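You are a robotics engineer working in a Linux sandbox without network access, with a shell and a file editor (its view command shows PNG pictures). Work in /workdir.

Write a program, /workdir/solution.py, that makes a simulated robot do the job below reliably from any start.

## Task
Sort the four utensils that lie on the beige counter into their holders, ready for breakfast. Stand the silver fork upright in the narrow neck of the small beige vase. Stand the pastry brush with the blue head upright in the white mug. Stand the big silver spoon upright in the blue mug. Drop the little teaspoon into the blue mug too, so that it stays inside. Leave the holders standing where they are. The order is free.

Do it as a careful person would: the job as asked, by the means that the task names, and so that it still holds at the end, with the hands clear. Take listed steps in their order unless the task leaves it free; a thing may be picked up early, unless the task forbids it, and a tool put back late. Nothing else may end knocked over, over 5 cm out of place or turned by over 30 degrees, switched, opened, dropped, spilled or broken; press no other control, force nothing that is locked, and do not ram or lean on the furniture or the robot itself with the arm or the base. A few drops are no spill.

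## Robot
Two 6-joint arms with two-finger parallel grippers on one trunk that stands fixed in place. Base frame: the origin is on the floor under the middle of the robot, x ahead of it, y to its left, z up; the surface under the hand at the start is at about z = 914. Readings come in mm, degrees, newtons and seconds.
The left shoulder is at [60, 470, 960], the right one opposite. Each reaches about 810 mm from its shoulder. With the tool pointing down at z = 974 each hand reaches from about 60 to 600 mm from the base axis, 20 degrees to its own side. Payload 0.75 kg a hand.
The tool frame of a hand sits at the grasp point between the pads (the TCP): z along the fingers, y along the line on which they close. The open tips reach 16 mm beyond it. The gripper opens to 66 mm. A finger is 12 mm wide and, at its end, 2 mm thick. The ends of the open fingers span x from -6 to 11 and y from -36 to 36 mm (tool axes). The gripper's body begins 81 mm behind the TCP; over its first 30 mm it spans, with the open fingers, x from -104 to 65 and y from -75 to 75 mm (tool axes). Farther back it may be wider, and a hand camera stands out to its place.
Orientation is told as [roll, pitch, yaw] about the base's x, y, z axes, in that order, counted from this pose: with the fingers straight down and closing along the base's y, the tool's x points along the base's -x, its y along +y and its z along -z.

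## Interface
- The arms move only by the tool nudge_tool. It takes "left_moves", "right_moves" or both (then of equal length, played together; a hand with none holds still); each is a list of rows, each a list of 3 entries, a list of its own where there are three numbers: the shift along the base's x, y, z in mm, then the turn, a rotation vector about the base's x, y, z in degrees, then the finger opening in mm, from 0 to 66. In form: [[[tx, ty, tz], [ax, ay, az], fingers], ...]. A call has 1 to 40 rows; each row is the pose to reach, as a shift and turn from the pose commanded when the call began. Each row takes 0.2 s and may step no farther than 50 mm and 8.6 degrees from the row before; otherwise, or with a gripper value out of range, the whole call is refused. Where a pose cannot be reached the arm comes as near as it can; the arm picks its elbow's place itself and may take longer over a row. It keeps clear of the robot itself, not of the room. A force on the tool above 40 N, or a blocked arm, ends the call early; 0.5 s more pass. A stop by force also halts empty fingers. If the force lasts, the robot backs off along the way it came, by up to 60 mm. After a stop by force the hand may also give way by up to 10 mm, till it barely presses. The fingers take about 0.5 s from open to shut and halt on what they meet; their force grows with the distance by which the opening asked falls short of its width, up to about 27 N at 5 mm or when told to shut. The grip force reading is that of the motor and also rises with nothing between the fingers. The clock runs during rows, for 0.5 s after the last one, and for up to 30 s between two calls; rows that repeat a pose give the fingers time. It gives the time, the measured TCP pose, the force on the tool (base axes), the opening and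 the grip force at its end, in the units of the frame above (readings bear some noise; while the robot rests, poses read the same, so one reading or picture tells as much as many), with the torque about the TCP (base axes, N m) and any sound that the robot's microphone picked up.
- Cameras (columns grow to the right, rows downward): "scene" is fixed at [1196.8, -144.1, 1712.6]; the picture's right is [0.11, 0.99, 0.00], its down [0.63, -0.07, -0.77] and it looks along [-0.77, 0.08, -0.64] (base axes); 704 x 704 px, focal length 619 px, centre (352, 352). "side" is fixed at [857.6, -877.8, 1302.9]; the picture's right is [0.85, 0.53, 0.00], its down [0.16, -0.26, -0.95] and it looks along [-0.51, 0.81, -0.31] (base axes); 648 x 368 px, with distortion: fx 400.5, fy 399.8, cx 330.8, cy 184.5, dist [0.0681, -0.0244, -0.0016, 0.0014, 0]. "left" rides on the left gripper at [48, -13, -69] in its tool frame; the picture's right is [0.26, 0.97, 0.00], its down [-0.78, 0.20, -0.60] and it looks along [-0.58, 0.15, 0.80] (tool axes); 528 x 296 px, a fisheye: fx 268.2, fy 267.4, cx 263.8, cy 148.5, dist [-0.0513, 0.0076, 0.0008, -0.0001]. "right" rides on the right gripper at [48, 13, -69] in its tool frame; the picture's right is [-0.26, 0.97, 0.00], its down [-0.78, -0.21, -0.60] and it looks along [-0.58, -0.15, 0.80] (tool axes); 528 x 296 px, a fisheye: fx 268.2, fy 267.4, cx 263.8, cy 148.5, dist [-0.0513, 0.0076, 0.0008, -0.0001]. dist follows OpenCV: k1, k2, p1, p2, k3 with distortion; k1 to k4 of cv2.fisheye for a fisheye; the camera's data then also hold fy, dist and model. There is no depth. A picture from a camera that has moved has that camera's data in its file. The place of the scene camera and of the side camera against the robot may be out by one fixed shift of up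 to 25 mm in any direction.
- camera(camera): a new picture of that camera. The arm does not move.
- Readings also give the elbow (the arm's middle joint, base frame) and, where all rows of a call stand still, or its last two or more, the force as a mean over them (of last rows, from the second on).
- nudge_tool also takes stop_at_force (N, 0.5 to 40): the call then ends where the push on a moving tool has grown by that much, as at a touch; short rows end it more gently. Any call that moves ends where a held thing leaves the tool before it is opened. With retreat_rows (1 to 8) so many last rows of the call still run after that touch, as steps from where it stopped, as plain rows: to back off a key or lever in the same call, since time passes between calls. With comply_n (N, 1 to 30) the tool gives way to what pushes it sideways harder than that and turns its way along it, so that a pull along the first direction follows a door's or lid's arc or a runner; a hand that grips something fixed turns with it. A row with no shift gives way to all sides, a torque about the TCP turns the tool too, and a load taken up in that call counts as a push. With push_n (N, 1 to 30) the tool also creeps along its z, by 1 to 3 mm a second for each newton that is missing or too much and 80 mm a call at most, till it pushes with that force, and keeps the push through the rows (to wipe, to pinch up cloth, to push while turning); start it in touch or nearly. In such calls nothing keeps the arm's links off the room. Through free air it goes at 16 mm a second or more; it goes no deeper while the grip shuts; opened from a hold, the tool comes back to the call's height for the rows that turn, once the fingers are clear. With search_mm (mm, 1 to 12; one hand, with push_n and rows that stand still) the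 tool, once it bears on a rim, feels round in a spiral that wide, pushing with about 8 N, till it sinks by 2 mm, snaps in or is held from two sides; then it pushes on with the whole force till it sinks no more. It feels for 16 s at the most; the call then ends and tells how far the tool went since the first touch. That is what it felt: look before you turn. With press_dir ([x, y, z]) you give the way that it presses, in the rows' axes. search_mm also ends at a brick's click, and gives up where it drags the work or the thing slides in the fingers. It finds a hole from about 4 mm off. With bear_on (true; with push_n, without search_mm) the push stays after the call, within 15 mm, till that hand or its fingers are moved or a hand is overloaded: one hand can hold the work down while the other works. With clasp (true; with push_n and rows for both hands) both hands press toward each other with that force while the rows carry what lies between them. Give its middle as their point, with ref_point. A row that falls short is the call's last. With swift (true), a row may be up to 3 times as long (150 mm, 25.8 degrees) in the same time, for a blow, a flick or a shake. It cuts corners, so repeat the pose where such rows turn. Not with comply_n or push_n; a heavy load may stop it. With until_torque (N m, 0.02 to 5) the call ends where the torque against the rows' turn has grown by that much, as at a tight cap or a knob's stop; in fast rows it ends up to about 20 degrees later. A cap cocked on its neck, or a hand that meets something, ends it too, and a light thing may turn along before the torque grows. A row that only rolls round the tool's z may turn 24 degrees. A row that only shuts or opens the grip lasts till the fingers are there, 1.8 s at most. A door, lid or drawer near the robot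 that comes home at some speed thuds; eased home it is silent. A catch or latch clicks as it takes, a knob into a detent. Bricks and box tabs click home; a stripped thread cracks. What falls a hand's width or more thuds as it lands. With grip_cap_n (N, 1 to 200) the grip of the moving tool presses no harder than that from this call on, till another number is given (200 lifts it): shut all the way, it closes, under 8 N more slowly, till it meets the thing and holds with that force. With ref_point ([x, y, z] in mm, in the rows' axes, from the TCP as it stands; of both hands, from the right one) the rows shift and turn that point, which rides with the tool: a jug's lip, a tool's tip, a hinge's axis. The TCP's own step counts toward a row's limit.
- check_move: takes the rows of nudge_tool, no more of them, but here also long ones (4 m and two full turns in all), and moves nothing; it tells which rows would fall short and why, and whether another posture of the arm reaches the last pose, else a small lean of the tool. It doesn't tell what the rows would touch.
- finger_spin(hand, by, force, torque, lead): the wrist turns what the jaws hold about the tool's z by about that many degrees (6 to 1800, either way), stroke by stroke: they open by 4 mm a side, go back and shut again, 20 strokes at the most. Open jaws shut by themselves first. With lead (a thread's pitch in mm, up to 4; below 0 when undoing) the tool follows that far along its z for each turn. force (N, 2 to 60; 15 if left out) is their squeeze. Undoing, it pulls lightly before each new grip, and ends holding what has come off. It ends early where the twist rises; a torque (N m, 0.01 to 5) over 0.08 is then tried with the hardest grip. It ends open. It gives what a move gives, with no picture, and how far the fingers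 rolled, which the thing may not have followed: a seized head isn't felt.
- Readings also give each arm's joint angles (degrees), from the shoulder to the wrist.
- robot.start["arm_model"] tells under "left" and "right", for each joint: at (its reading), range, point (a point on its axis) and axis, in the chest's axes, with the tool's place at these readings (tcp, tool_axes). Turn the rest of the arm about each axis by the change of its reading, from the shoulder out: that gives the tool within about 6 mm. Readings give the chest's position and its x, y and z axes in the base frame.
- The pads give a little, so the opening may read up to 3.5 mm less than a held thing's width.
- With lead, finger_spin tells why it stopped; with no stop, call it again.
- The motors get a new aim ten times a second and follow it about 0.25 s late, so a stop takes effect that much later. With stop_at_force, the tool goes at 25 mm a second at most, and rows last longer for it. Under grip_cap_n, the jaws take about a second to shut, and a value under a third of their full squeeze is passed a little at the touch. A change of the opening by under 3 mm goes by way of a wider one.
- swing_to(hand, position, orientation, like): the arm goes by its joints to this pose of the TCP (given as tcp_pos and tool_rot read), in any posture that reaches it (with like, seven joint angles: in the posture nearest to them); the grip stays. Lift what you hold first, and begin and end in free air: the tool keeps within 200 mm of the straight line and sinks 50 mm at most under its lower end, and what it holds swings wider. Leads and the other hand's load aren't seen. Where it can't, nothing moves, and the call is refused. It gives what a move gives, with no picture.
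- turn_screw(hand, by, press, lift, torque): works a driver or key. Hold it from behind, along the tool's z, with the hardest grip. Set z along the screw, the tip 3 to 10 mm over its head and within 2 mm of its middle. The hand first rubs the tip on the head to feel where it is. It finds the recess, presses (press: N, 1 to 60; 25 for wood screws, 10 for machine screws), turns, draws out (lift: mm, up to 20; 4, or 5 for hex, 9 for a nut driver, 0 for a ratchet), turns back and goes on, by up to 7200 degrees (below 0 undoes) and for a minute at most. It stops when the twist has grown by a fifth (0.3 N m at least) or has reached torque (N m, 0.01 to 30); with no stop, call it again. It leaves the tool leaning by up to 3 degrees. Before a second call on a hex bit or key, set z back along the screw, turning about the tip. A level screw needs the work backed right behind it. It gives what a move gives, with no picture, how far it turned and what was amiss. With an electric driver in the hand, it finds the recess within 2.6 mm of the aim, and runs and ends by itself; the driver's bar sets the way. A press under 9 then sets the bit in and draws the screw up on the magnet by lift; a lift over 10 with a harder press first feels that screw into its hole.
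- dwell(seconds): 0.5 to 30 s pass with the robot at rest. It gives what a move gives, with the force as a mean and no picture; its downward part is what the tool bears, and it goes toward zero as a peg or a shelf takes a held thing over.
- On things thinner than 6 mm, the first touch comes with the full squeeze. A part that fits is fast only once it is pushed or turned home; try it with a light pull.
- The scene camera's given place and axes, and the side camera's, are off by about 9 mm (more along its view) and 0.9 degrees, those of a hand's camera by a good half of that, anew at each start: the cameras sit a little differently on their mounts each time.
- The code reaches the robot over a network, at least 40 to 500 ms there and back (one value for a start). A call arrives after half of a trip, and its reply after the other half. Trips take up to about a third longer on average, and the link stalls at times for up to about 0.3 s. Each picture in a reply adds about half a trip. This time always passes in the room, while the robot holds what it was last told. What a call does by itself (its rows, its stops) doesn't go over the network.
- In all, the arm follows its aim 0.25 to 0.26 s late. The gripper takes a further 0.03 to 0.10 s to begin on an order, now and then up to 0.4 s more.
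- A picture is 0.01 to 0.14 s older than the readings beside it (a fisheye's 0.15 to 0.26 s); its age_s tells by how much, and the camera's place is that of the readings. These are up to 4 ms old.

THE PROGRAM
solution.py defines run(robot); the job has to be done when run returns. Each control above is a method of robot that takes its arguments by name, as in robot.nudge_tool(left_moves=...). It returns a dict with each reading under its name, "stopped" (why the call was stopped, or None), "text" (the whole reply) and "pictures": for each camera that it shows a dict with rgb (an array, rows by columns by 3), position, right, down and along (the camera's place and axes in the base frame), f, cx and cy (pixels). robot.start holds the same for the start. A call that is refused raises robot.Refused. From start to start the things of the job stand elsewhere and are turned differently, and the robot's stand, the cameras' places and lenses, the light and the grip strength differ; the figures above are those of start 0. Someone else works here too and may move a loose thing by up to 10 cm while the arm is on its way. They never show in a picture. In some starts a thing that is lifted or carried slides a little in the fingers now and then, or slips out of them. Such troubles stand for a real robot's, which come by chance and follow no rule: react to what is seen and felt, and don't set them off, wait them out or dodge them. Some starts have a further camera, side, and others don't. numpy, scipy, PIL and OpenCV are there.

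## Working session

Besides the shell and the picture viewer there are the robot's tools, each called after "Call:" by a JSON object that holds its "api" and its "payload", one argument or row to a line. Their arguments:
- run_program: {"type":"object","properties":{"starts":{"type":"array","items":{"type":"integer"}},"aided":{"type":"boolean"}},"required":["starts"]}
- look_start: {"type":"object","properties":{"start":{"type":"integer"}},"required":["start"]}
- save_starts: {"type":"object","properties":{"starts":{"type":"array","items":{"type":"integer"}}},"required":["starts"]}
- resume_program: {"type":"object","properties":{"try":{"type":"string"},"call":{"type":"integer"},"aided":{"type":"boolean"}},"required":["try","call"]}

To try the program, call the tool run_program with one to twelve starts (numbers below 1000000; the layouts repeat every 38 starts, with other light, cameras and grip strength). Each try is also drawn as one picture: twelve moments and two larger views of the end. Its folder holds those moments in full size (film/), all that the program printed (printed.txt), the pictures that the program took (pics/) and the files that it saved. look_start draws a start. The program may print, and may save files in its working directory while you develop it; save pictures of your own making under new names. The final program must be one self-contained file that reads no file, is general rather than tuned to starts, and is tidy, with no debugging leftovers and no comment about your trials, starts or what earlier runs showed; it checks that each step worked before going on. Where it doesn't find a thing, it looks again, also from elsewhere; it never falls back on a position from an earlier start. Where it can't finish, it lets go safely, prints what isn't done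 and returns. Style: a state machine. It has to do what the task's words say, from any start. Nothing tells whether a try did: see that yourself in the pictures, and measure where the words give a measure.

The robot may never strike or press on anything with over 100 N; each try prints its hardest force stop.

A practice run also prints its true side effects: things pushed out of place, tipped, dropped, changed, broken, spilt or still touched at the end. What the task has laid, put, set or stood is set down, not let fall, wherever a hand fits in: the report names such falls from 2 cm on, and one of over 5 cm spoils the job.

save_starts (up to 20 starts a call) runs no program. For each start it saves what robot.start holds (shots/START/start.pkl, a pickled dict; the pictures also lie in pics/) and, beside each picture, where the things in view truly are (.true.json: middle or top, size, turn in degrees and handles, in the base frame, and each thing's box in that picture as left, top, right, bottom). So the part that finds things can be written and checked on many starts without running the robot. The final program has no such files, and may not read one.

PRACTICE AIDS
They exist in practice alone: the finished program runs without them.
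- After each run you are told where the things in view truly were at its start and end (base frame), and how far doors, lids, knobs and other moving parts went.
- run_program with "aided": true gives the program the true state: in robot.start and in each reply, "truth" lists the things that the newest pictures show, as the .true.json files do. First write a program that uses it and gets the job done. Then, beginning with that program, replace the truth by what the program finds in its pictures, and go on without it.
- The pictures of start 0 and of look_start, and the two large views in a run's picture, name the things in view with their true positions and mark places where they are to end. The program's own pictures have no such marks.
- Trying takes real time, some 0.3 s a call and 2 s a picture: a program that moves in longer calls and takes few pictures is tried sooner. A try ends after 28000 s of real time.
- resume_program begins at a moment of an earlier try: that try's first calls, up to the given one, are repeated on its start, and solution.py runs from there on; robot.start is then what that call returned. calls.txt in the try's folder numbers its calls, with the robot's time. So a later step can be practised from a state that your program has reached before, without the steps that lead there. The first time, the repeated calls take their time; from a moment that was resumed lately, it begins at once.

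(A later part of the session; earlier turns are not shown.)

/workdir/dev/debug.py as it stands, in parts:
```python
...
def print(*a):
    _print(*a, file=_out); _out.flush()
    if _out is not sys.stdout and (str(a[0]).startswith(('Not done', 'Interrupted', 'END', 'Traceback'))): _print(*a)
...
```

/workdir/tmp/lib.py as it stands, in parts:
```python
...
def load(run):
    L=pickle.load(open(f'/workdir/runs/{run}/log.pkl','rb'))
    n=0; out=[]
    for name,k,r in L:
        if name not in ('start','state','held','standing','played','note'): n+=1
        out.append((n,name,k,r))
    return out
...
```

Call:
{"api": "run_program", "payload": {
  "starts": [304,307,310,313,316,319,322,325,328,331,334,337]
}}

```text
start 304: the program ran to its end; ended at 451 s after 198 calls; force stops 0; side effects: none; picture: runs/024_start304/film.png
truly, at the start (base frame, mm): spoon middle [590.0, 141.0, 923.0], turned 172.0 degrees; mug middle [430.0, 31.0, 961.0], turned 27.0 degrees; fork middle [513.0, -432.0, 925.0], turned 77.0 degrees; small vase middle [688.0, -122.0, 959.0], turned -78.0 degrees; pastry brush middle [571.0, -205.0, 920.0], turned -179.0 degrees; mug middle [552.0, -118.0, 961.0], turned 3.0 degrees; teaspoon middle [459.0, 263.0, 921.0], turned 40.0 degrees
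truly, at the end (base frame, mm): spoon middle [416.0, 53.0, 1014.0], turned -92.0 degrees; mug middle [430.0, 31.0, 961.0], turned 27.0 degrees; fork middle [683.0, -140.0, 1008.0], turned -109.0 degrees; small vase middle [688.0, -122.0, 959.0], turned -78.0 degrees; pastry brush middle [521.0, -149.0, 1023.0], turned -114.0 degrees; mug middle [553.0, -118.0, 961.0], turned 3.0 degrees; teaspoon middle [390.0, 10.0, 988.0], turned 25.0 degrees; cutlery drawer middle [486.0, 422.0, 751.0], slid to 0.0 (shut 0.0, open 380.0)
truly, parts that move: dial turns from 0 (shut) to 355 (open) degrees: 0 at the start, 0 to 0 on the way, 0 at the end; utensil drawer slides from 0 (shut) to 380 (open) mm: 0 at the start, 0 to 0 on the way, 0 at the end; cutlery drawer slides from 0 (shut) to 380 (open) mm: 0 at the start, 0 to 0 on the way, 0 at the end

start 307: the program ran to its end; ended at 504 s after 224 calls; force stops 0; side effects: none; picture: runs/024_start307/film.png
truly, at the start (base frame, mm): spoon middle [583.0, 214.0, 923.0], turned 101.0 degrees; mug middle [407.0, 141.0, 961.0], turned 122.0 degrees; fork middle [430.0, -285.0, 925.0], turned -179.0 degrees; small vase middle [580.0, 58.0, 959.0], turned -95.0 degrees; pastry brush middle [513.0, -177.0, 920.0], turned -156.0 degrees; mug middle [438.0, -20.0, 961.0], turned -18.0 degrees; teaspoon middle [337.0, 328.0, 921.0], turned -28.0 degrees; cutlery drawer middle [486.0, 472.0, 751.0], slid to 0.0 (shut 0.0, open 380.0)
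truly, at the end (base frame, mm): spoon middle [387.0, 126.0, 1014.0], turned 3.0 degrees; mug middle [407.0, 141.0, 961.0], turned 122.0 degrees; fork middle [571.0, 41.0, 1014.0], turned -134.0 degrees; small vase middle [580.0, 58.0, 959.0], turned -95.0 degrees; pastry brush middle [413.0, 18.0, 1023.0], turned 108.0 degrees; mug middle [438.0, -20.0, 961.0], turned -18.0 degrees; teaspoon middle [428.0, 101.0, 988.0], turned 94.0 degrees; cutlery drawer middle [486.0, 472.0, 751.0], slid to 0.0 (shut 0.0, open 380.0)
truly, parts that move: cutlery drawer slides from 0 (shut) to 380 (open) mm: 0 at the start, 0 to 0 on the way, 0 at the end; dial turns from 0 (shut) to 355 (open) degrees: 0 at the start, 0 to 0 on the way, 0 at the end; utensil drawer slides from 0 (shut) to 380 (open) mm: 0 at the start, 0 to 0 on the way, 0 at the end
Interrupted in grasp: stopped in row 8 (right hand): the held thing left the tool; the commanded pose is now the measured one

start 310: the program ran to its end; ended at 400 s after 179 calls; force stops 0; side effects: none; picture: runs/024_start310/film.png
truly, at the start (base frame, mm): spoon middle [450.0, 183.0, 923.0], turned 0.0 degrees; mug middle [425.0, 104.0, 961.0], turned -173.0 degrees; fork middle [368.0, -300.0, 925.0], turned 87.0 degrees; small vase middle [536.0, -53.0, 959.0], turned -50.0 degrees; pastry brush middle [458.0, -292.0, 920.0], turned 80.0 degrees; mug middle [364.0, -25.0, 961.0], turned -147.0 degrees; teaspoon middle [406.0, 293.0, 921.0], turned 52.0 degrees
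truly, at the end (base frame, mm): spoon middle [439.0, 136.0, 1013.0], turned -81.0 degrees; mug middle [425.0, 104.0, 961.0], turned -173.0 degrees; fork middle [534.0, -72.0, 1008.0], turned -96.0 degrees; small vase middle [536.0, -53.0, 959.0], turned -50.0 degrees; pastry brush middle [391.0, -46.0, 1023.0], turned -68.0 degrees; mug middle [364.0, -25.0, 961.0], turned -147.0 degrees; teaspoon middle [442.0, 79.0, 989.0], turned 70.0 degrees
truly, parts that move: dial turns from 0 (shut) to 355 (open) degrees: 0 at the start, 0 to 0 on the way, 0 at the end; utensil drawer slides from 0 (shut) to 380 (open) mm: 0 at the start, 0 to 0 on the way, 0 at the end; cutlery drawer slides from 0 (shut) to 380 (open) mm: 0 at the start, 0 to 0 on the way, 0 at the end

start 313: the program ran to its end; ended at 507 s after 212 calls; force stops 0; side effects: none; picture: runs/024_start313/film.png
truly, at the start (base frame, mm): spoon middle [604.0, 272.0, 923.0], turned 6.0 degrees; mug middle [515.0, 147.0, 961.0], turned 172.0 degrees; fork middle [557.0, -291.0, 925.0], turned 61.0 degrees; small vase middle [674.0, 134.0, 959.0], turned -59.0 degrees; pastry brush middle [457.0, -51.0, 920.0], turned 174.0 degrees; mug middle [541.0, 40.0, 961.0], turned 180.0 degrees; teaspoon middle [606.0, 470.0, 921.0], turned 28.0 degrees; towel drawer middle [436.0, -443.0, 751.0], slid to 0.0 (shut 0.0, open 380.0)
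truly, at the end (base frame, mm): spoon middle [535.0, 170.0, 1013.0], turned -93.0 degrees; mug middle [515.0, 143.0, 961.0], turned 169.0 degrees; fork middle [666.0, 147.0, 1011.0], turned 114.0 degrees; small vase middle [674.0, 134.0, 959.0], turned -59.0 degrees; pastry brush middle [547.0, 10.0, 1023.0], turned -96.0 degrees; mug middle [541.0, 40.0, 961.0], turned 180.0 degrees; teaspoon middle [558.0, 132.0, 987.0], turned -156.0 degrees
truly, parts that move: towel drawer slides from 0 (shut) to 380 (open) mm: 0 at the start, 0 to 0 on the way, 0 at the end; dial turns from 0 (shut) to 355 (open) degrees: 0 at the start, 0 to 0 on the way, 0 at the end

start 316: the program ran to its end; ended at 475 s after 209 calls; force stops 0; side effects: none; picture: runs/024_start316/film.png
truly, at the start (base frame, mm): spoon middle [501.0, 164.0, 923.0], turned 0.0 degrees; mug middle [363.0, 74.0, 961.0], turned -170.0 degrees; fork middle [488.0, -375.0, 925.0], turned -85.0 degrees; small vase middle [520.0, 15.0, 959.0], turned 109.0 degrees; pastry brush middle [393.0, -201.0, 920.0], turned 25.0 degrees; mug middle [394.0, -45.0, 961.0], turned -163.0 degrees; teaspoon middle [482.0, 300.0, 921.0], turned -144.0 degrees
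truly, at the end (base frame, mm): spoon middle [390.0, 106.0, 1013.0], turned -99.0 degrees; mug middle [363.0, 74.0, 961.0], turned -170.0 degrees; fork middle [519.0, -4.0, 1015.0], turned -115.0 degrees; small vase middle [520.0, 15.0, 959.0], turned 109.0 degrees; pastry brush middle [426.0, -70.0, 1023.0], turned -64.0 degrees; mug middle [394.0, -45.0, 961.0], turned -163.0 degrees; teaspoon middle [357.0, 63.0, 988.0], turned 35.0 degrees
truly, parts that move: dial turns from 0 (shut) to 355 (open) degrees: 0 at the start, 0 to 0 on the way, 0 at the end; utensil drawer slides from 0 (shut) to 380 (open) mm: 0 at the start, 0 to 0 on the way, 0 at the end; towel drawer slides from 0 (shut) to 380 (open) mm: 0 at the start, 0 to 0 on the way, 0 at the end; cutlery drawer slides from 0 (shut) to 380 (open) mm: 0 at the start, 0 to 0 on the way, 0 at the end
Interrupted in grasp: stopped in row 1 (right hand): the held thing left the tool; the commanded pose is now the measured one

start 319: the program ran to its end; ended at 540 s after 198 calls; force stops 0; side effects: none; picture: runs/024_start319/film.png
truly, at the start (base frame, mm): spoon middle [543.0, 187.0, 923.0], turned 162.0 degrees; mug middle [366.0, 130.0, 961.0], turned 69.0 degrees; fork middle [576.0, -278.0, 925.0], turned -107.0 degrees; small vase middle [555.0, 27.0, 959.0], turned -37.0 degrees; pastry brush middle [413.0, -224.0, 920.0], turned 14.0 degrees; mug middle [410.0, -87.0, 961.0], turned 172.0 degrees; teaspoon middle [463.0, 351.0, 921.0], turned -55.0 degrees
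truly, at the end (base frame, mm): spoon middle [331.0, 123.0, 1014.0], turned -20.0 degrees; mug middle [366.0, 130.0, 961.0], turned 69.0 degrees; fork middle [535.0, 25.0, 1014.0], turned -169.0 degrees; small vase middle [555.0, 27.0, 959.0], turned -37.0 degrees; pastry brush middle [433.0, -122.0, 1023.0], turned -79.0 degrees; mug middle [410.0, -87.0, 961.0], turned 172.0 degrees; teaspoon middle [379.0, 133.0, 988.0], turned -128.0 degrees
truly, parts that move: dial turns from 0 (shut) to 355 (open) degrees: 0 at the start, 0 to 0 on the way, 0 at the end; utensil drawer slides from 0 (shut) to 380 (open) mm: 0 at the start, 0 to 0 on the way, 0 at the end; cutlery drawer slides from 0 (shut) to 380 (open) mm: 0 at the start, 0 to 0 on the way, 0 at the end

start 322: the program ran to its end; ended at 401 s after 180 calls; force stops 0; side effects: none; picture: runs/024_start322/film.png
truly, at the start (base frame, mm): spoon middle [414.0, 192.0, 923.0], turned -175.0 degrees; mug middle [520.0, 101.0, 961.0], turned -13.0 degrees; fork middle [509.0, -311.0, 925.0], turned 130.0 degrees; small vase middle [604.0, -13.0, 959.0], turned -7.0 degrees; pastry brush middle [624.0, -151.0, 920.0], turned -162.0 degrees; mug middle [388.0, -119.0, 961.0], turned -124.0 degrees; teaspoon middle [551.0, 335.0, 921.0], turned 133.0 degrees
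truly, at the end (base frame, mm): spoon middle [476.0, 92.0, 1014.0], turned 36.0 degrees; mug middle [520.0, 101.0, 961.0], turned -13.0 degrees; fork middle [593.0, -29.0, 1008.0], turned -123.0 degrees; small vase middle [604.0, -13.0, 959.0], turned -7.0 degrees; pastry brush middle [382.0, -76.0, 1023.0], turned 118.0 degrees; mug middle [388.0, -119.0, 961.0], turned -123.0 degrees; teaspoon middle [513.0, 131.0, 988.0], turned -113.0 degrees
truly, parts that move: dial turns from 0 (shut) to 355 (open) degrees: 0 at the start, 0 to 0 on the way, 0 at the end; utensil drawer slides from 0 (shut) to 380 (open) mm: 0 at the start, 0 to 0 on the way, 0 at the end

start 325: the program ran to its end; ended at 414 s after 179 calls; force stops 0; side effects: none; picture: runs/024_start325/film.png
truly, at the start (base frame, mm): spoon middle [447.0, 184.0, 923.0], turned -2.0 degrees; mug middle [426.0, 67.0, 961.0], turned -172.0 degrees; fork middle [341.0, -300.0, 925.0], turned -130.0 degrees; small vase middle [652.0, -94.0, 959.0], turned 93.0 degrees; pastry brush middle [450.0, -171.0, 920.0], turned 0.0 degrees; mug middle [485.0, -69.0, 961.0], turned 122.0 degrees; teaspoon middle [452.0, 276.0, 921.0], turned -29.0 degrees
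truly, at the end (base frame, mm): spoon middle [440.0, 100.0, 1013.0], turned -85.0 degrees; mug middle [426.0, 67.0, 961.0], turned -172.0 degrees; fork middle [645.0, -112.0, 1008.0], turned -114.0 degrees; small vase middle [652.0, -94.0, 959.0], turned 93.0 degrees; pastry brush middle [463.0, -73.0, 1023.0], turned 158.0 degrees; mug middle [485.0, -69.0, 961.0], turned 122.0 degrees; teaspoon middle [444.0, 43.0, 989.0], turned 83.0 degrees
truly, parts that move: dial turns from 0 (shut) to 355 (open) degrees: 0 at the start, 0 to 0 on the way, 0 at the end; utensil drawer slides from 0 (shut) to 380 (open) mm: 0 at the start, 0 to 0 on the way, 0 at the end; cutlery drawer slides from 0 (shut) to 380 (open) mm: 0 at the start, 0 to 0 on the way, 0 at the end

start 328: the program ran to its end; ended at 648 s after 274 calls; force stops 3, the hardest at 40 N; side effects: none; picture: runs/024_start328/film.png
truly, at the start (base frame, mm): spoon middle [642.0, 69.0, 923.0], turned 173.0 degrees; mug middle [459.0, 29.0, 961.0], turned 129.0 degrees; fork middle [623.0, -398.0, 925.0], turned -125.0 degrees; small vase middle [670.0, -139.0, 959.0], turned 123.0 degrees; pastry brush middle [511.0, -261.0, 920.0], turned -5.0 degrees; mug middle [405.0, -159.0, 961.0], turned -154.0 degrees; teaspoon middle [605.0, 185.0, 921.0], turned 137.0 degrees
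truly, at the end (base frame, mm): spoon middle [498.0, 26.0, 1013.0], turned -164.0 degrees; mug middle [459.0, 29.0, 961.0], turned 129.0 degrees; fork middle [655.0, -150.0, 1008.0], turned -144.0 degrees; small vase middle [670.0, -139.0, 959.0], turned 123.0 degrees; pastry brush middle [390.0, -139.0, 1024.0], turned 164.0 degrees; mug middle [405.0, -159.0, 961.0], turned -154.0 degrees; teaspoon middle [442.0, 9.0, 989.0], turned 8.0 degrees
truly, parts that move: dial turns from 0 (shut) to 355 (open) degrees: 0 at the start, 0 to 0 on the way, 0 at the end
Interrupted in grasp: stopped in row 1 (right hand): the held thing left the tool; the commanded pose is now the measured one
Interrupted in aim: stopped in row 3 (right hand): the force on the tool passed its limit at 40 N (the readings are from after the stop); the commanded pose is now the measured one
Interrupted in aim: stopped in row 3 (right hand): the force on the tool passed its limit at 40 N (the readings are from after the stop); the commanded pose is now the measured one
Interrupted in aim: stopped in row 3 (right hand): the force on the tool passed its limit at 40 N (the readings are from after the stop); the commanded pose is now the measured one

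start 331: the program ran to its end; ended at 451 s after 204 calls; force stops 0; side effects: none; picture: runs/024_start331/film.png
truly, at the start (base frame, mm): spoon middle [469.0, 214.0, 923.0], turned 177.0 degrees; mug middle [621.0, -16.0, 961.0], turned -12.0 degrees; fork middle [555.0, -419.0, 925.0], turned 132.0 degrees; small vase middle [680.0, -118.0, 959.0], turned -105.0 degrees; pastry brush middle [384.0, -285.0, 920.0], turned -94.0 degrees; mug middle [407.0, -37.0, 961.0], turned 21.0 degrees; teaspoon middle [624.0, 187.0, 921.0], turned 89.0 degrees
truly, at the end (base frame, mm): spoon middle [592.0, 16.0, 1013.0], turned -80.0 degrees; mug middle [621.0, -16.0, 961.0], turned -12.0 degrees; fork middle [670.0, -134.0, 1008.0], turned -123.0 degrees; small vase middle [680.0, -118.0, 959.0], turned -105.0 degrees; pastry brush middle [357.0, -45.0, 1024.0], turned 178.0 degrees; mug middle [407.0, -37.0, 961.0], turned 21.0 degrees; teaspoon middle [599.0, -40.0, 989.0], turned 93.0 degrees
truly, parts that move: dial turns from 0 (shut) to 355 (open) degrees: 0 at the start, 0 to 0 on the way, 0 at the end
Interrupted in hand_over: a short move would swing the arm

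start 334: the program ran to its end; ended at 455 s after 182 calls; force stops 0; side effects: none; picture: runs/024_start334/film.png
truly, at the start (base frame, mm): spoon middle [355.0, 97.0, 923.0], turned -179.0 degrees; mug middle [412.0, 21.0, 961.0], turned 180.0 degrees; fork middle [462.0, -336.0, 925.0], turned 65.0 degrees; small vase middle [590.0, -42.0, 959.0], turned -162.0 degrees; pastry brush middle [477.0, -195.0, 920.0], turned 171.0 degrees; mug middle [391.0, -83.0, 961.0], turned 173.0 degrees; teaspoon middle [592.0, 208.0, 921.0], turned 50.0 degrees
truly, at the end (base frame, mm): spoon middle [428.0, 51.0, 1013.0], turned -90.0 degrees; mug middle [412.0, 21.0, 961.0], turned 180.0 degrees; fork middle [587.0, -60.0, 1009.0], turned -105.0 degrees; small vase middle [590.0, -42.0, 959.0], turned -162.0 degrees; pastry brush middle [419.0, -117.0, 1023.0], turned -79.0 degrees; mug middle [391.0, -83.0, 961.0], turned 173.0 degrees; teaspoon middle [422.0, -4.0, 989.0], turned 50.0 degrees; towel drawer middle [486.0, -393.0, 751.0], slid to 0.0 (shut 0.0, open 380.0)
truly, parts that move: dial turns from 0 (shut) to 355 (open) degrees: 0 at the start, 0 to 0 on the way, 0 at the end; utensil drawer slides from 0 (shut) to 380 (open) mm: 0 at the start, 0 to 0 on the way, 0 at the end; towel drawer slides from 0 (shut) to 380 (open) mm: 0 at the start, 0 to 0 on the way, 0 at the end

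start 337: the program ran to its end; ended at 461 s after 190 calls; force stops 0; side effects: none; picture: runs/024_start337/film.png
truly, at the start (base frame, mm): spoon middle [460.0, 221.0, 923.0], turned -1.0 degrees; mug middle [419.0, 54.0, 961.0], turned -15.0 degrees; fork middle [422.0, -300.0, 925.0], turned -174.0 degrees; small vase middle [639.0, 64.0, 959.0], turned 18.0 degrees; pastry brush middle [450.0, -194.0, 920.0], turned 0.0 degrees; mug middle [394.0, -77.0, 961.0], turned 27.0 degrees; teaspoon middle [532.0, 330.0, 921.0], turned -39.0 degrees
truly, at the end (base frame, mm): spoon middle [407.0, 89.0, 1013.0], turned -101.0 degrees; mug middle [419.0, 54.0, 961.0], turned -15.0 degrees; fork middle [625.0, 51.0, 1008.0], turned -137.0 degrees; small vase middle [639.0, 64.0, 959.0], turned 18.0 degrees; pastry brush middle [390.0, -116.0, 1023.0], turned -70.0 degrees; mug middle [394.0, -77.0, 961.0], turned 27.0 degrees; teaspoon middle [416.0, 37.0, 988.0], turned 122.0 degrees; cutlery drawer middle [486.0, 522.0, 751.0], slid to 0.0 (shut 0.0, open 380.0); towel drawer middle [486.0, -493.0, 751.0], slid to 0.0 (shut 0.0, open 380.0)
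truly, parts that move: dial turns from 0 (shut) to 355 (open) degrees: 0 at the start, 0 to 0 on the way, 0 at the end; utensil drawer slides from 0 (shut) to 380 (open) mm: 0 at the start, 0 to 0 on the way, 0 at the end; cutlery drawer slides from 0 (shut) to 380 (open) mm: 0 at the start, 0 to 0 on the way, 0 at the end; towel drawer slides from 0 (shut) to 380 (open) mm: 0 at the start, 0 to 0 on the way, 0 at the end
```

```bash
cd /workdir; ls runs/024_start328 runs/024_start328/film | head -40; cat runs/024_start328/printed.txt; cat tmp/p2.py; grep -n -i "stop" runs/024_start328/calls.txt | head -20; wc -l runs/024_start328/calls.txt
```

```text
runs/024_start328:
calls.txt
film
film.png
pics
printed.txt
solution.py

runs/024_start328/film:
00_0s.png
01_54s.png
02_117s.png
03_189s.png
04_262s.png
05_344s.png
06_400s.png
07_456s.png
08_498s.png
09_549s.png
10_611s.png
11_648s.png
Interrupted in grasp: stopped in row 1 (right hand): the held thing left the tool; the commanded pose is now the measured one
Interrupted in aim: stopped in row 3 (right hand): the force on the tool passed its limit at 40 N (the readings are from after the stop); the commanded pose is now the measured one
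Interrupted in aim: stopped in row 3 (right hand): the force on the tool passed its limit at 40 N (the readings are from after the stop); the commanded pose is now the measured one
Interrupted in aim: stopped in row 3 (right hand): the force on the tool passed its limit at 40 N (the readings are from after the stop); the commanded pose is now the measured one
import sys,glob,cv2,numpy as np
# p2.py cols run:id,id ...
cols=int(sys.argv[1]); ims=[]
for a in sys.argv[2:]:
    run,ids=a.split(':')
    for i in ids.split(','):
        f=glob.glob(f'/workdir/runs/{run}/pics/{int(i):03d}_*.png')[0]
        im=cv2.imread(f)
        if 'scene' in f:
            im=cv2.resize(im[280:502,150:546],(528,296),interpolation=cv2.INTER_CUBIC)
        cv2.putText(im,run[4:]+' '+f.split('/')[-1][:-4],(4,16),0,0.5,(0,255,255),1)
        ims.append(im)
while len(ims)%cols: ims.append(np.zeros_like(ims[0]))
cv2.imwrite('/workdir/tmp/m.png',np.vstack([np.hstack(ims[i:i+cols]) for i in range(0,len(ims),cols)]))
274 runs/024_start328/calls.txt
```

View /workdir/runs/024_start328/film.png

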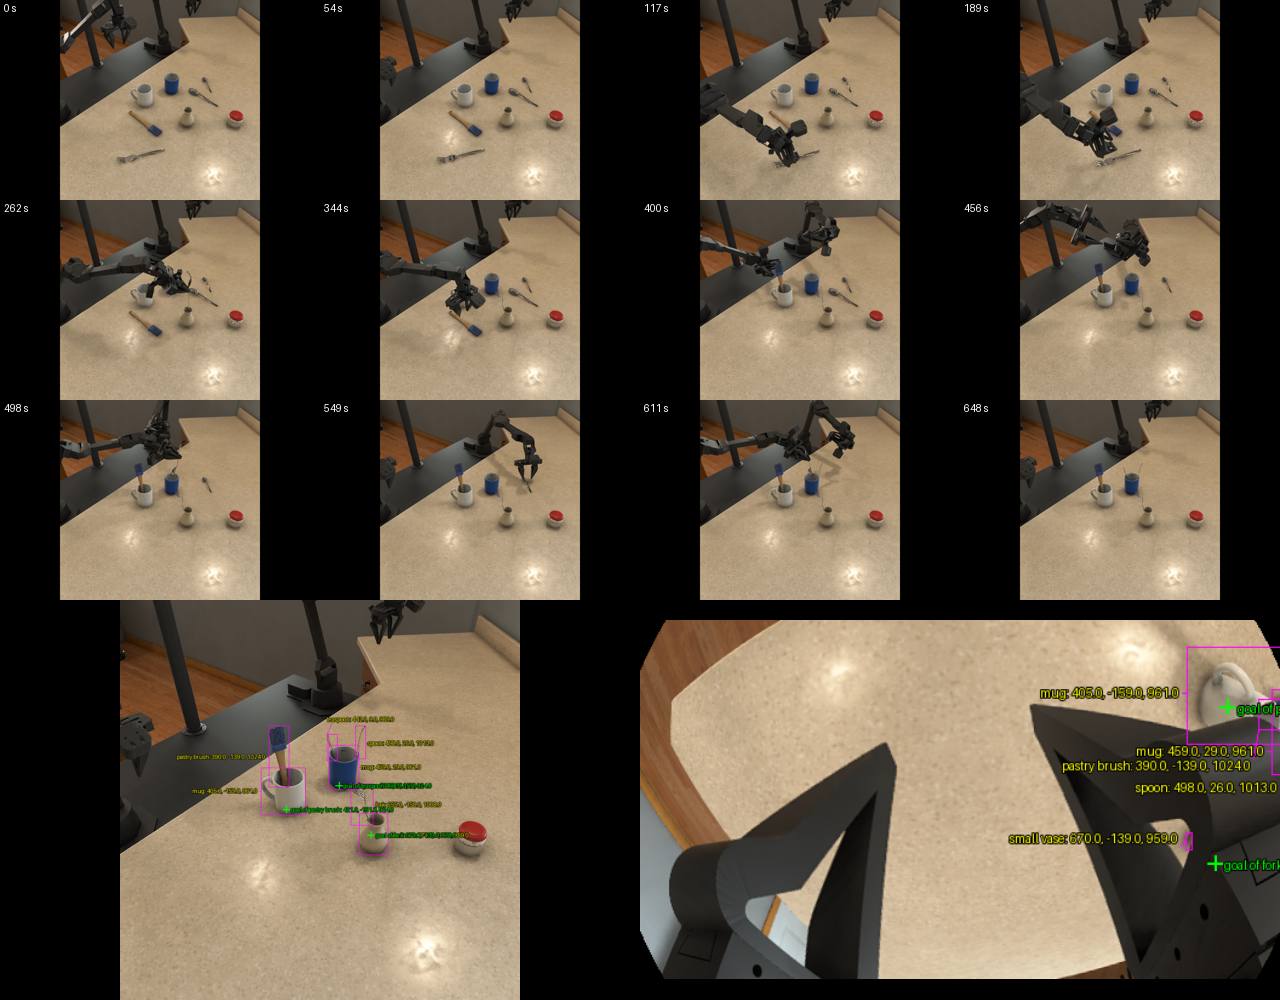

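```bash
cd /workdir; sed -n 40,125p runs/024_start328/calls.txt | cut -c1-200; ls runs/024_start328/pics | tr '\n' ' '
```

```text
40 118.8 s camera
41 121.1 s nudge_tool
42 122.3 s nudge_tool
43 123.5 s nudge_tool
44 124.7 s nudge_tool
45 126.3 s nudge_tool
46 128.3 s nudge_tool
47 129.1 s nudge_tool
48 130.5 s nudge_tool
49 132.1 s nudge_tool
50 133.7 s nudge_tool
51 136.3 s nudge_tool
52 142.1 s nudge_tool
53 142.2 s camera
54 147.3 s nudge_tool
55 147.4 s camera
56 150.9 s nudge_tool
57 151.0 s camera
58 157.1 s nudge_tool
59 162.6 s nudge_tool
60 162.7 s camera
61 165.8 s nudge_tool
62 165.9 s camera
63 170.6 s nudge_tool
64 189.4 s nudge_tool
65 189.5 s camera
66 189.7 s camera
67 196.8 s nudge_tool
68 196.9 s camera
69 197.1 s camera
70 199.4 s nudge_tool
71 200.8 s nudge_tool
72 202.1 s nudge_tool
73 203.7 s nudge_tool
74 205.7 s nudge_tool
75 208.1 s nudge_tool
76 214.5 s nudge_tool
77 217.7 s nudge_tool
78 224.2 s nudge_tool
79 224.3 s camera
80 224.5 s camera
81 228.6 s nudge_tool
82 230.2 s nudge_tool
83 231.6 s nudge_tool
84 233.6 s nudge_tool
85 240.5 s nudge_tool
86 241.7 s nudge_tool
87 248.3 s nudge_tool
88 248.4 s camera
89 248.6 s camera
90 252.6 s nudge_tool
91 254.0 s nudge_tool
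92 255.6 s nudge_tool
93 262.1 s nudge_tool
94 263.4 s nudge_tool
95 269.4 s nudge_tool
96 269.5 s camera
97 269.7 s camera
98 274.5 s nudge_tool
99 275.9 s nudge_tool
100 277.5 s nudge_tool
101 283.5 s nudge_tool
102 284.7 s nudge_tool
103 291.6 s nudge_tool
104 291.8 s camera
105 291.9 s camera
106 295.9 s nudge_tool
107 297.1 s nudge_tool
108 298.4 s nudge_tool
109 300.2 s nudge_tool
110 300.3 s camera
111 300.5 s camera
112 304.5 s nudge_tool
113 305.7 s nudge_tool
114 307.7 s nudge_tool
115 309.7 s nudge_tool
116 309.8 s camera
117 310.0 s camera
118 314.6 s nudge_tool
119 315.9 s nudge_tool
120 317.0 s nudge_tool
121 318.2 s nudge_tool
122 319.7 s nudge_tool
123 321.3 s nudge_tool
124 323.7 s nudge_tool
125 323.8 s camera
000_left.json 000_left.png 000_right.json 000_right.png 000_scene.json 000_scene.png 000_side.json 000_side.png 004_left.json 004_left.png 005_right.json 005_right.png 009_left.json 009_left.png 010_right.json 010_right.png 016_left.json 016_left.png 017_right.json 017_right.png 021_left.json 021_left.png 022_right.json 022_right.png 025_left.json 025_left.png 026_right.json 026_right.png 029_scene.json 029_scene.png 032_scene.json 032_scene.png 033_right.json 033_right.png 036_scene.json 036_scene.png 037_right.json 037_right.png 040_scene.json 040_scene.png 041_right.json 041_right.png 045_scene.json 045_scene.png 046_right.json 046_right.png 050_scene.json 050_scene.png 051_right.json 051_right.png 067_scene.json 067_scene.png 069_left.json 069_left.png 072_left.json 072_left.png 076_right.json 076_right.png 078_right.json 078_right.png 082_scene.json 082_scene.png 083_right.json 083_right.png 085_scene.json 085_scene.png 086_right.json 086_right.png 098_scene.json 098_scene.png 099_left.json 099_left.png 108_scene.json 108_scene.png 109_left.json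 109_left.png 117_scene.json 117_scene.png 118_left.json 118_left.png 126_scene.json 126_scene.png 127_left.json 127_left.png 132_scene.json 132_scene.png 133_left.json 133_left.png 138_scene.json 138_scene.png 139_left.json 139_left.png 147_scene.json 147_scene.png 148_left.json 148_left.png 149_right.json 149_right.png 153_scene.json 153_scene.png 154_right.json 154_right.png 156_scene.json 156_scene.png 157_right.json 157_right.png 167_scene.json 167_scene.png 168_left.json 168_left.png 171_scene.json 171_scene.png 172_left.json 172_left.png 176_scene.json 176_scene.png 177_left.json 177_left.png 185_scene.json 185_scene.png 186_left.json 186_left.png 187_right.json 187_right.png 192_scene.json 192_scene.png 193_left.json 193_left.png 195_scene.json 195_scene.png 196_left.json 196_left.png 207_scene.json 207_scene.png 208_right.json 208_right.png 210_scene.json 210_scene.png 211_right.json 211_right.png 223_scene.json 223_scene.png 224_left.json 224_left.png 227_scene.json 227_scene.png 228_left.json 228_left.png 232_scene.json 232_scene.png 233_left.json 233_left.png 241_scene.json 241_scene.png 242_left.json 242_left.png 243_right.json 243_right.png 248_scene.json 248_scene.png 249_left.json 249_left.png 251_scene.json 251_scene.png 252_left.json 252_left.png 262_scene.json 262_scene.png 263_right.json 263_right.png 265_scene.json 265_scene.png 266_right.json 266_right.png 276_scene.json 276_scene.png 277_left.json 277_left.png 280_scene.json 280_scene.png 281_left.json 281_left.png 285_scene.json 285_scene.png 286_left.json 286_left.png 294_scene.json 294_scene.png 295_left.json 295_left.png 296_right.json 296_right.png 299_scene.json 299_scene.png 300_left.json 300_left.png 301_right.json 301_right.png 
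```

```bash
cd /workdir; python tmp/p2.py 2 024_start328:98,99,108,109,117,118,126,127; python - <<'E'
import json
for i in (99,109,118,127):
    print(json.load(open(f'/workdir/runs/024_start328/pics/{i:03d}_left.json')))
E
```

```text
{'position': [562.8, 99.1, 1205.0], 'right': [-0.9043, -0.3193, -0.2833], 'down': [0.0836, 0.5184, -0.8511], 'along': [0.4185, -0.7933, -0.4421], 'f': 268.2, 'cx': 263.8, 'cy': 148.5, 'fy': 267.4, 'dist': [-0.0513, 0.0076, 0.0008, -0.0001], 'model': 'fisheye', 'age_s': 0.246}
{'position': [535.1, 78.7, 1195.3], 'right': [-0.8453, -0.4453, -0.2952], 'down': [0.0182, 0.5282, -0.8489], 'along': [0.5339, -0.723, -0.4385], 'f': 268.2, 'cx': 263.8, 'cy': 148.5, 'fy': 267.4, 'dist': [-0.0513, 0.0076, 0.0008, -0.0001], 'model': 'fisheye', 'age_s': 0.223}
{'position': [519.3, 120.3, 1219.6], 'right': [-0.8513, -0.4272, -0.3046], 'down': [0.0646, 0.4906, -0.869], 'along': [0.5207, -0.7594, -0.39], 'f': 268.2, 'cx': 263.8, 'cy': 148.5, 'fy': 267.4, 'dist': [-0.0513, 0.0076, 0.0008, -0.0001], 'model': 'fisheye', 'age_s': 0.248}
{'position': [536.1, 125.7, 1197.1], 'right': [-0.8469, -0.5317, -0.0046], 'down': [-0.2061, 0.3362, -0.919], 'along': [0.4902, -0.7773, -0.3943], 'f': 268.2, 'cx': 263.8, 'cy': 148.5, 'fy': 267.4, 'dist': [-0.0513, 0.0076, 0.0008, -0.0001], 'model': 'fisheye', 'age_s': 0.249}
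```

View /workdir/tmp/m.png

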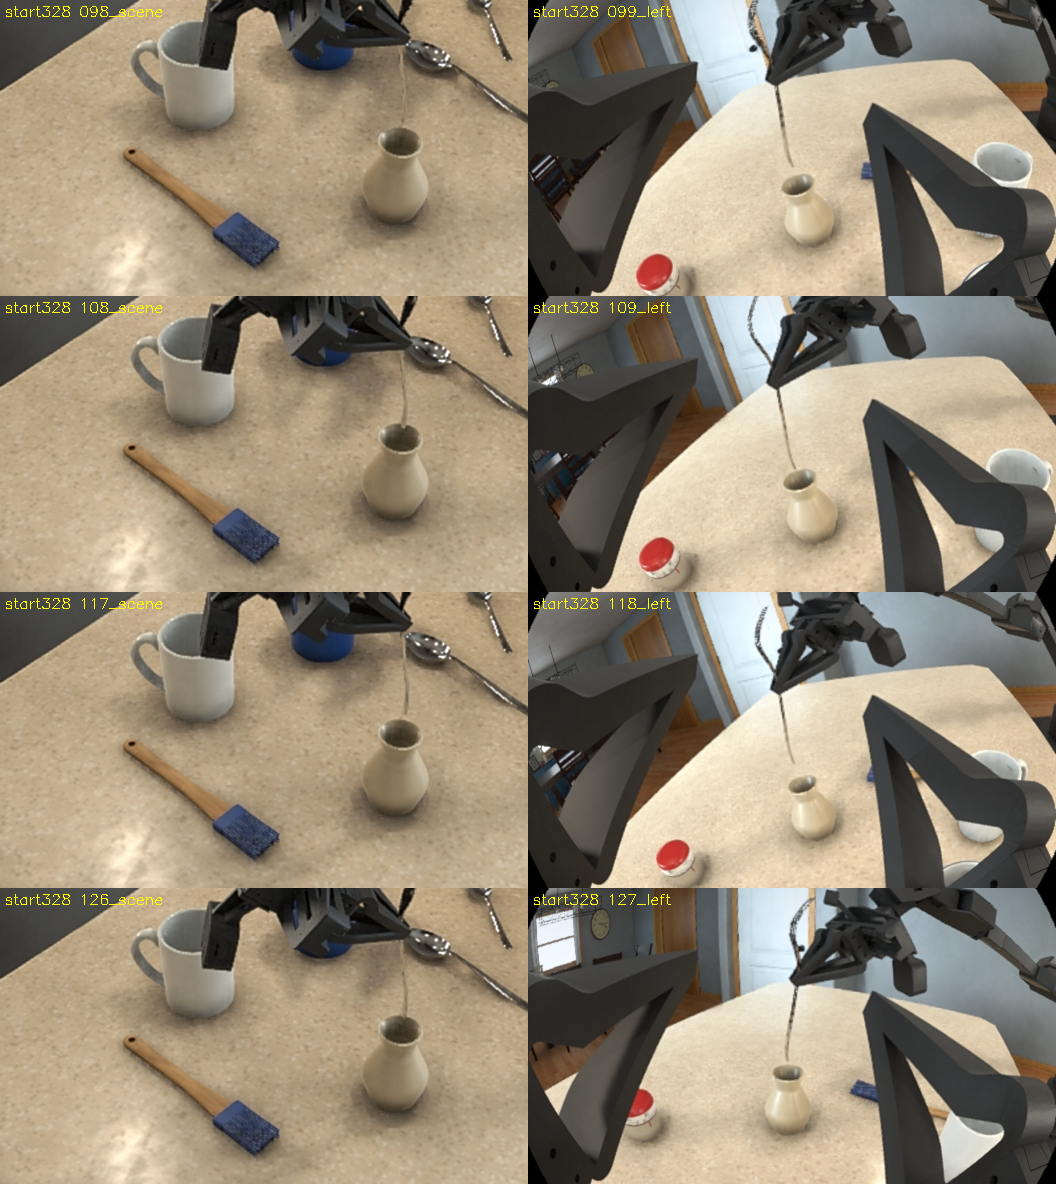

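```bash
cd /workdir; cat > solution.py <<'E'
def run(robot):
    for k, v in robot.start.items():
        if k not in ("pictures", "arm_model", "truth"):
            print(k, v)
E
```

```text
(no output)
```

Call:
{"api": "resume_program", "payload": {
  "try": "024_start328",
  "call": 81
}}

```text
start 328: the program ran to its end; ended at 228 s after 0 calls; force stops 1, the hardest at 40 N; side effects: fork is still touched; picture: runs/025_start328/film.png
truly, at the start (base frame, mm): spoon middle [642.0, 69.0, 923.0], turned 173.0 degrees; mug middle [459.0, 29.0, 961.0], turned 129.0 degrees; fork middle [623.0, -398.0, 925.0], turned -125.0 degrees; small vase middle [670.0, -139.0, 959.0], turned 123.0 degrees; pastry brush middle [511.0, -261.0, 920.0], turned -5.0 degrees; mug middle [405.0, -159.0, 961.0], turned -154.0 degrees; teaspoon middle [605.0, 185.0, 921.0], turned 137.0 degrees
truly, at the end (base frame, mm): spoon middle [642.0, 69.0, 923.0], turned 173.0 degrees; mug middle [459.0, 29.0, 961.0], turned 129.0 degrees; fork middle [659.0, -147.0, 1121.0], turned 180.0 degrees; small vase middle [670.0, -139.0, 959.0], turned 123.0 degrees; pastry brush middle [511.0, -261.0, 920.0], turned -5.0 degrees; mug middle [405.0, -159.0, 961.0], turned -154.0 degrees; teaspoon middle [605.0, 185.0, 921.0], turned 137.0 degrees; dial middle [845.0, 0.0, 962.0], turned to 0.0 degrees (shut 0.0, open 355.0); kitchen timer middle [845.0, 0.0, 931.0], turned -90.0 degrees
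truly, parts that move: dial turns from 0 (shut) to 355 (open) degrees: 0 at the start, 0 to 0 on the way, 0 at the end; cutlery drawer slides from 0 (shut) to 380 (open) mm: 0 at the start, 0 to 0 on the way, 0 at the end; utensil drawer slides from 0 (shut) to 380 (open) mm: 0 at the start, 0 to 0 on the way, 0 at the end; towel drawer slides from 0 (shut) to 380 (open) mm: 0 at the start, 0 to 0 on the way, 0 at the end
stopped stopped in row 3 (right hand): the force on the tool passed its limit at 40 N (the readings are from after the stop); the commanded pose is now the measured one
text time: 228.0
left_tcp_pos: [598.4, 29.5, 1170.5]
left_tool_rot: [-106.6, 57.8, 2.9]
left_contact_force: [-4.1, 2.2, -2.4]
left_mean force: [-15.32, 9.76, -1.39]
left_ft_torque: [-0.11, -0.03, -0.14]
left_grip_width: 66.0
left_grip_force: 0.1
left_joint angles: [27.7, 41.2, 0.0, 50.1, 103.5, 46.2, 48.5]
left_elbow: [277.3, 357.6, 1149.8]
right_tcp_pos: [651.5, -149.6, 1131.5]
right_tool_rot: [3.5, 51.8, -136.8]
right_contact_force: [-26.7, -12.2, -14.3]
right_mean force: [32.72, 14.15, 11.76]
right_ft_torque: [0.27, -0.34, -0.04]
right_grip_width: 5.7
right_grip_force: 24.5
right_joint angles: [25.4, 39.3, 0.0, 31.2, 12.2, 59.0, 162.5]
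right_elbow: [273.9, -369.5, 1154.9]
right joints allow a turn about the tool's z of: [10.0, -330.0]
chest position: [-0.0, 0.0, 959.9]
chest axes: [[1.0, 0.0, 0.0], [0.0, 1.0, 0.0], [0.0, 0.0, 1.0]]
stops so far: 1, the hardest at 40 N
stopped in row 3 (right hand): the force on the tool passed its limit at 40 N (the readings are from after the stop); the commanded pose is now the measured one
time 228.0
left_tcp_pos [598.4, 29.5, 1170.5]
left_tool_rot [-106.6, 57.8, 2.9]
left_contact_force [-4.1, 2.2, -2.4]
left_mean force [-15.32, 9.76, -1.39]
left_ft_torque [-0.11, -0.03, -0.14]
left_grip_width 66.0
left_grip_force 0.1
left_joint angles [27.7, 41.2, 0.0, 50.1, 103.5, 46.2, 48.5]
left_elbow [277.3, 357.6, 1149.8]
right_tcp_pos [651.5, -149.6, 1131.5]
right_tool_rot [3.5, 51.8, -136.8]
right_contact_force [-26.7, -12.2, -14.3]
right_mean force [32.72, 14.15, 11.76]
right_ft_torque [0.27, -0.34, -0.04]
right_grip_width 5.7
right_grip_force 24.5
right_joint angles [25.4, 39.3, 0.0, 31.2, 12.2, 59.0, 162.5]
right_elbow [273.9, -369.5, 1154.9]
right joints allow a turn about the tool's z of [10.0, -330.0]
chest position [-0.0, 0.0, 959.9]
chest axes [[1.0, 0.0, 0.0], [0.0, 1.0, 0.0], [0.0, 0.0, 1.0]]
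stops so far 1, the hardest at 40 N
stopped in row 3 (right hand) the force on the tool passed its limit at 40 N (the readings are from after the stop); the commanded pose is now the measured one
```

Call:
{"api": "resume_program", "payload": {
  "try": "024_start328",
  "call": 82
}}

```text
start 328: the program ran to its end; ended at 229 s after 0 calls; force stops 1, the hardest at 40 N; side effects: fork is still touched; picture: runs/026_start328/film.png
truly, at the start (base frame, mm): spoon middle [642.0, 69.0, 923.0], turned 173.0 degrees; mug middle [459.0, 29.0, 961.0], turned 129.0 degrees; fork middle [623.0, -398.0, 925.0], turned -125.0 degrees; small vase middle [670.0, -139.0, 959.0], turned 123.0 degrees; pastry brush middle [511.0, -261.0, 920.0], turned -5.0 degrees; mug middle [405.0, -159.0, 961.0], turned -154.0 degrees; teaspoon middle [605.0, 185.0, 921.0], turned 137.0 degrees
truly, at the end (base frame, mm): spoon middle [642.0, 69.0, 923.0], turned 173.0 degrees; mug middle [459.0, 29.0, 961.0], turned 129.0 degrees; fork middle [661.0, -146.0, 1112.0], turned -167.0 degrees; small vase middle [670.0, -139.0, 959.0], turned 123.0 degrees; pastry brush middle [511.0, -261.0, 920.0], turned -5.0 degrees; mug middle [405.0, -159.0, 961.0], turned -154.0 degrees; teaspoon middle [605.0, 185.0, 921.0], turned 137.0 degrees; dial middle [845.0, 0.0, 962.0], turned to 0.0 degrees (shut 0.0, open 355.0); kitchen timer middle [845.0, 0.0, 931.0], turned -90.0 degrees
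truly, parts that move: dial turns from 0 (shut) to 355 (open) degrees: 0 at the start, 0 to 0 on the way, 0 at the end
stopped None
text time: 229.2
left_tcp_pos: [598.4, 29.5, 1170.6]
left_tool_rot: [-106.6, 57.8, 2.9]
left_contact_force: [-3.3, 1.7, -2.0]
left_mean force: [-3.78, 2.42, -1.83]
left_ft_torque: [-0.1, -0.02, -0.13]
left_grip_width: 66.0
left_grip_force: 0.1
left_joint angles: [27.7, 41.2, 0.0, 50.1, 103.5, 46.2, 48.5]
left_elbow: [277.3, 357.6, 1149.8]
right_tcp_pos: [653.3, -147.8, 1123.2]
right_tool_rot: [2.8, 51.6, -137.5]
right_contact_force: [25.8, 12.6, 11.7]
right_mean force: [24.58, 11.62, 11.04]
right_ft_torque: [-0.32, 0.37, 0.05]
right_grip_width: 5.7
right_grip_force: 24.5
right_joint angles: [25.4, 39.4, 0.0, 32.5, 12.6, 57.8, 162.5]
right_elbow: [274.9, -369.5, 1154.9]
right joints allow a turn about the tool's z of: [10.0, -330.0]
chest position: [-0.0, 0.0, 959.9]
chest axes: [[1.0, 0.0, 0.0], [0.0, 1.0, 0.0], [0.0, 0.0, 1.0]]
stops so far: 1, the hardest at 40 N
time 229.2
left_tcp_pos [598.4, 29.5, 1170.6]
left_tool_rot [-106.6, 57.8, 2.9]
left_contact_force [-3.3, 1.7, -2.0]
left_mean force [-3.78, 2.42, -1.83]
left_ft_torque [-0.1, -0.02, -0.13]
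left_grip_width 66.0
left_grip_force 0.1
left_joint angles [27.7, 41.2, 0.0, 50.1, 103.5, 46.2, 48.5]
left_elbow [277.3, 357.6, 1149.8]
right_tcp_pos [653.3, -147.8, 1123.2]
right_tool_rot [2.8, 51.6, -137.5]
right_contact_force [25.8, 12.6, 11.7]
right_mean force [24.58, 11.62, 11.04]
right_ft_torque [-0.32, 0.37, 0.05]
right_grip_width 5.7
right_grip_force 24.5
right_joint angles [25.4, 39.4, 0.0, 32.5, 12.6, 57.8, 162.5]
right_elbow [274.9, -369.5, 1154.9]
right joints allow a turn about the tool's z of [10.0, -330.0]
chest position [-0.0, 0.0, 959.9]
chest axes [[1.0, 0.0, 0.0], [0.0, 1.0, 0.0], [0.0, 0.0, 1.0]]
stops so far 1, the hardest at 40 N
```

```bash
cd /workdir; cp tmp/final_024.py solution.py; ls -t runs | head -3
```

```text
026_start328
025_start328
024_start328
```

```bash
cd /workdir; cmp solution.py runs/024_start328/solution.py && echo same; cat > tmp/ends.py <<'E'
import sys,glob,cv2,numpy as np
ims=[]
for d in sorted(glob.glob(f'/workdir/runs/{sys.argv[1]}_start*')):
    f=sorted(glob.glob(d+'/film/*.png'))[-1]
    im=cv2.imread(f); h,w=im.shape[:2]
    im=cv2.resize(im[int(.2*h):int(.75*h),int(.2*w):int(.85*w)],(420,355),interpolation=cv2.INTER_CUBIC)
    cv2.putText(im,d.split('start')[-1],(4,20),0,0.7,(0,255,255),2)
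    ims.append(im)
while len(ims)%4: ims.append(np.zeros_like(ims[0]))
cv2.imwrite('/workdir/tmp/m.png',np.vstack([np.hstack(ims[i:i+4]) for i in range(0,len(ims),4)]))
E
python tmp/ends.py 024
```

```text
same
```

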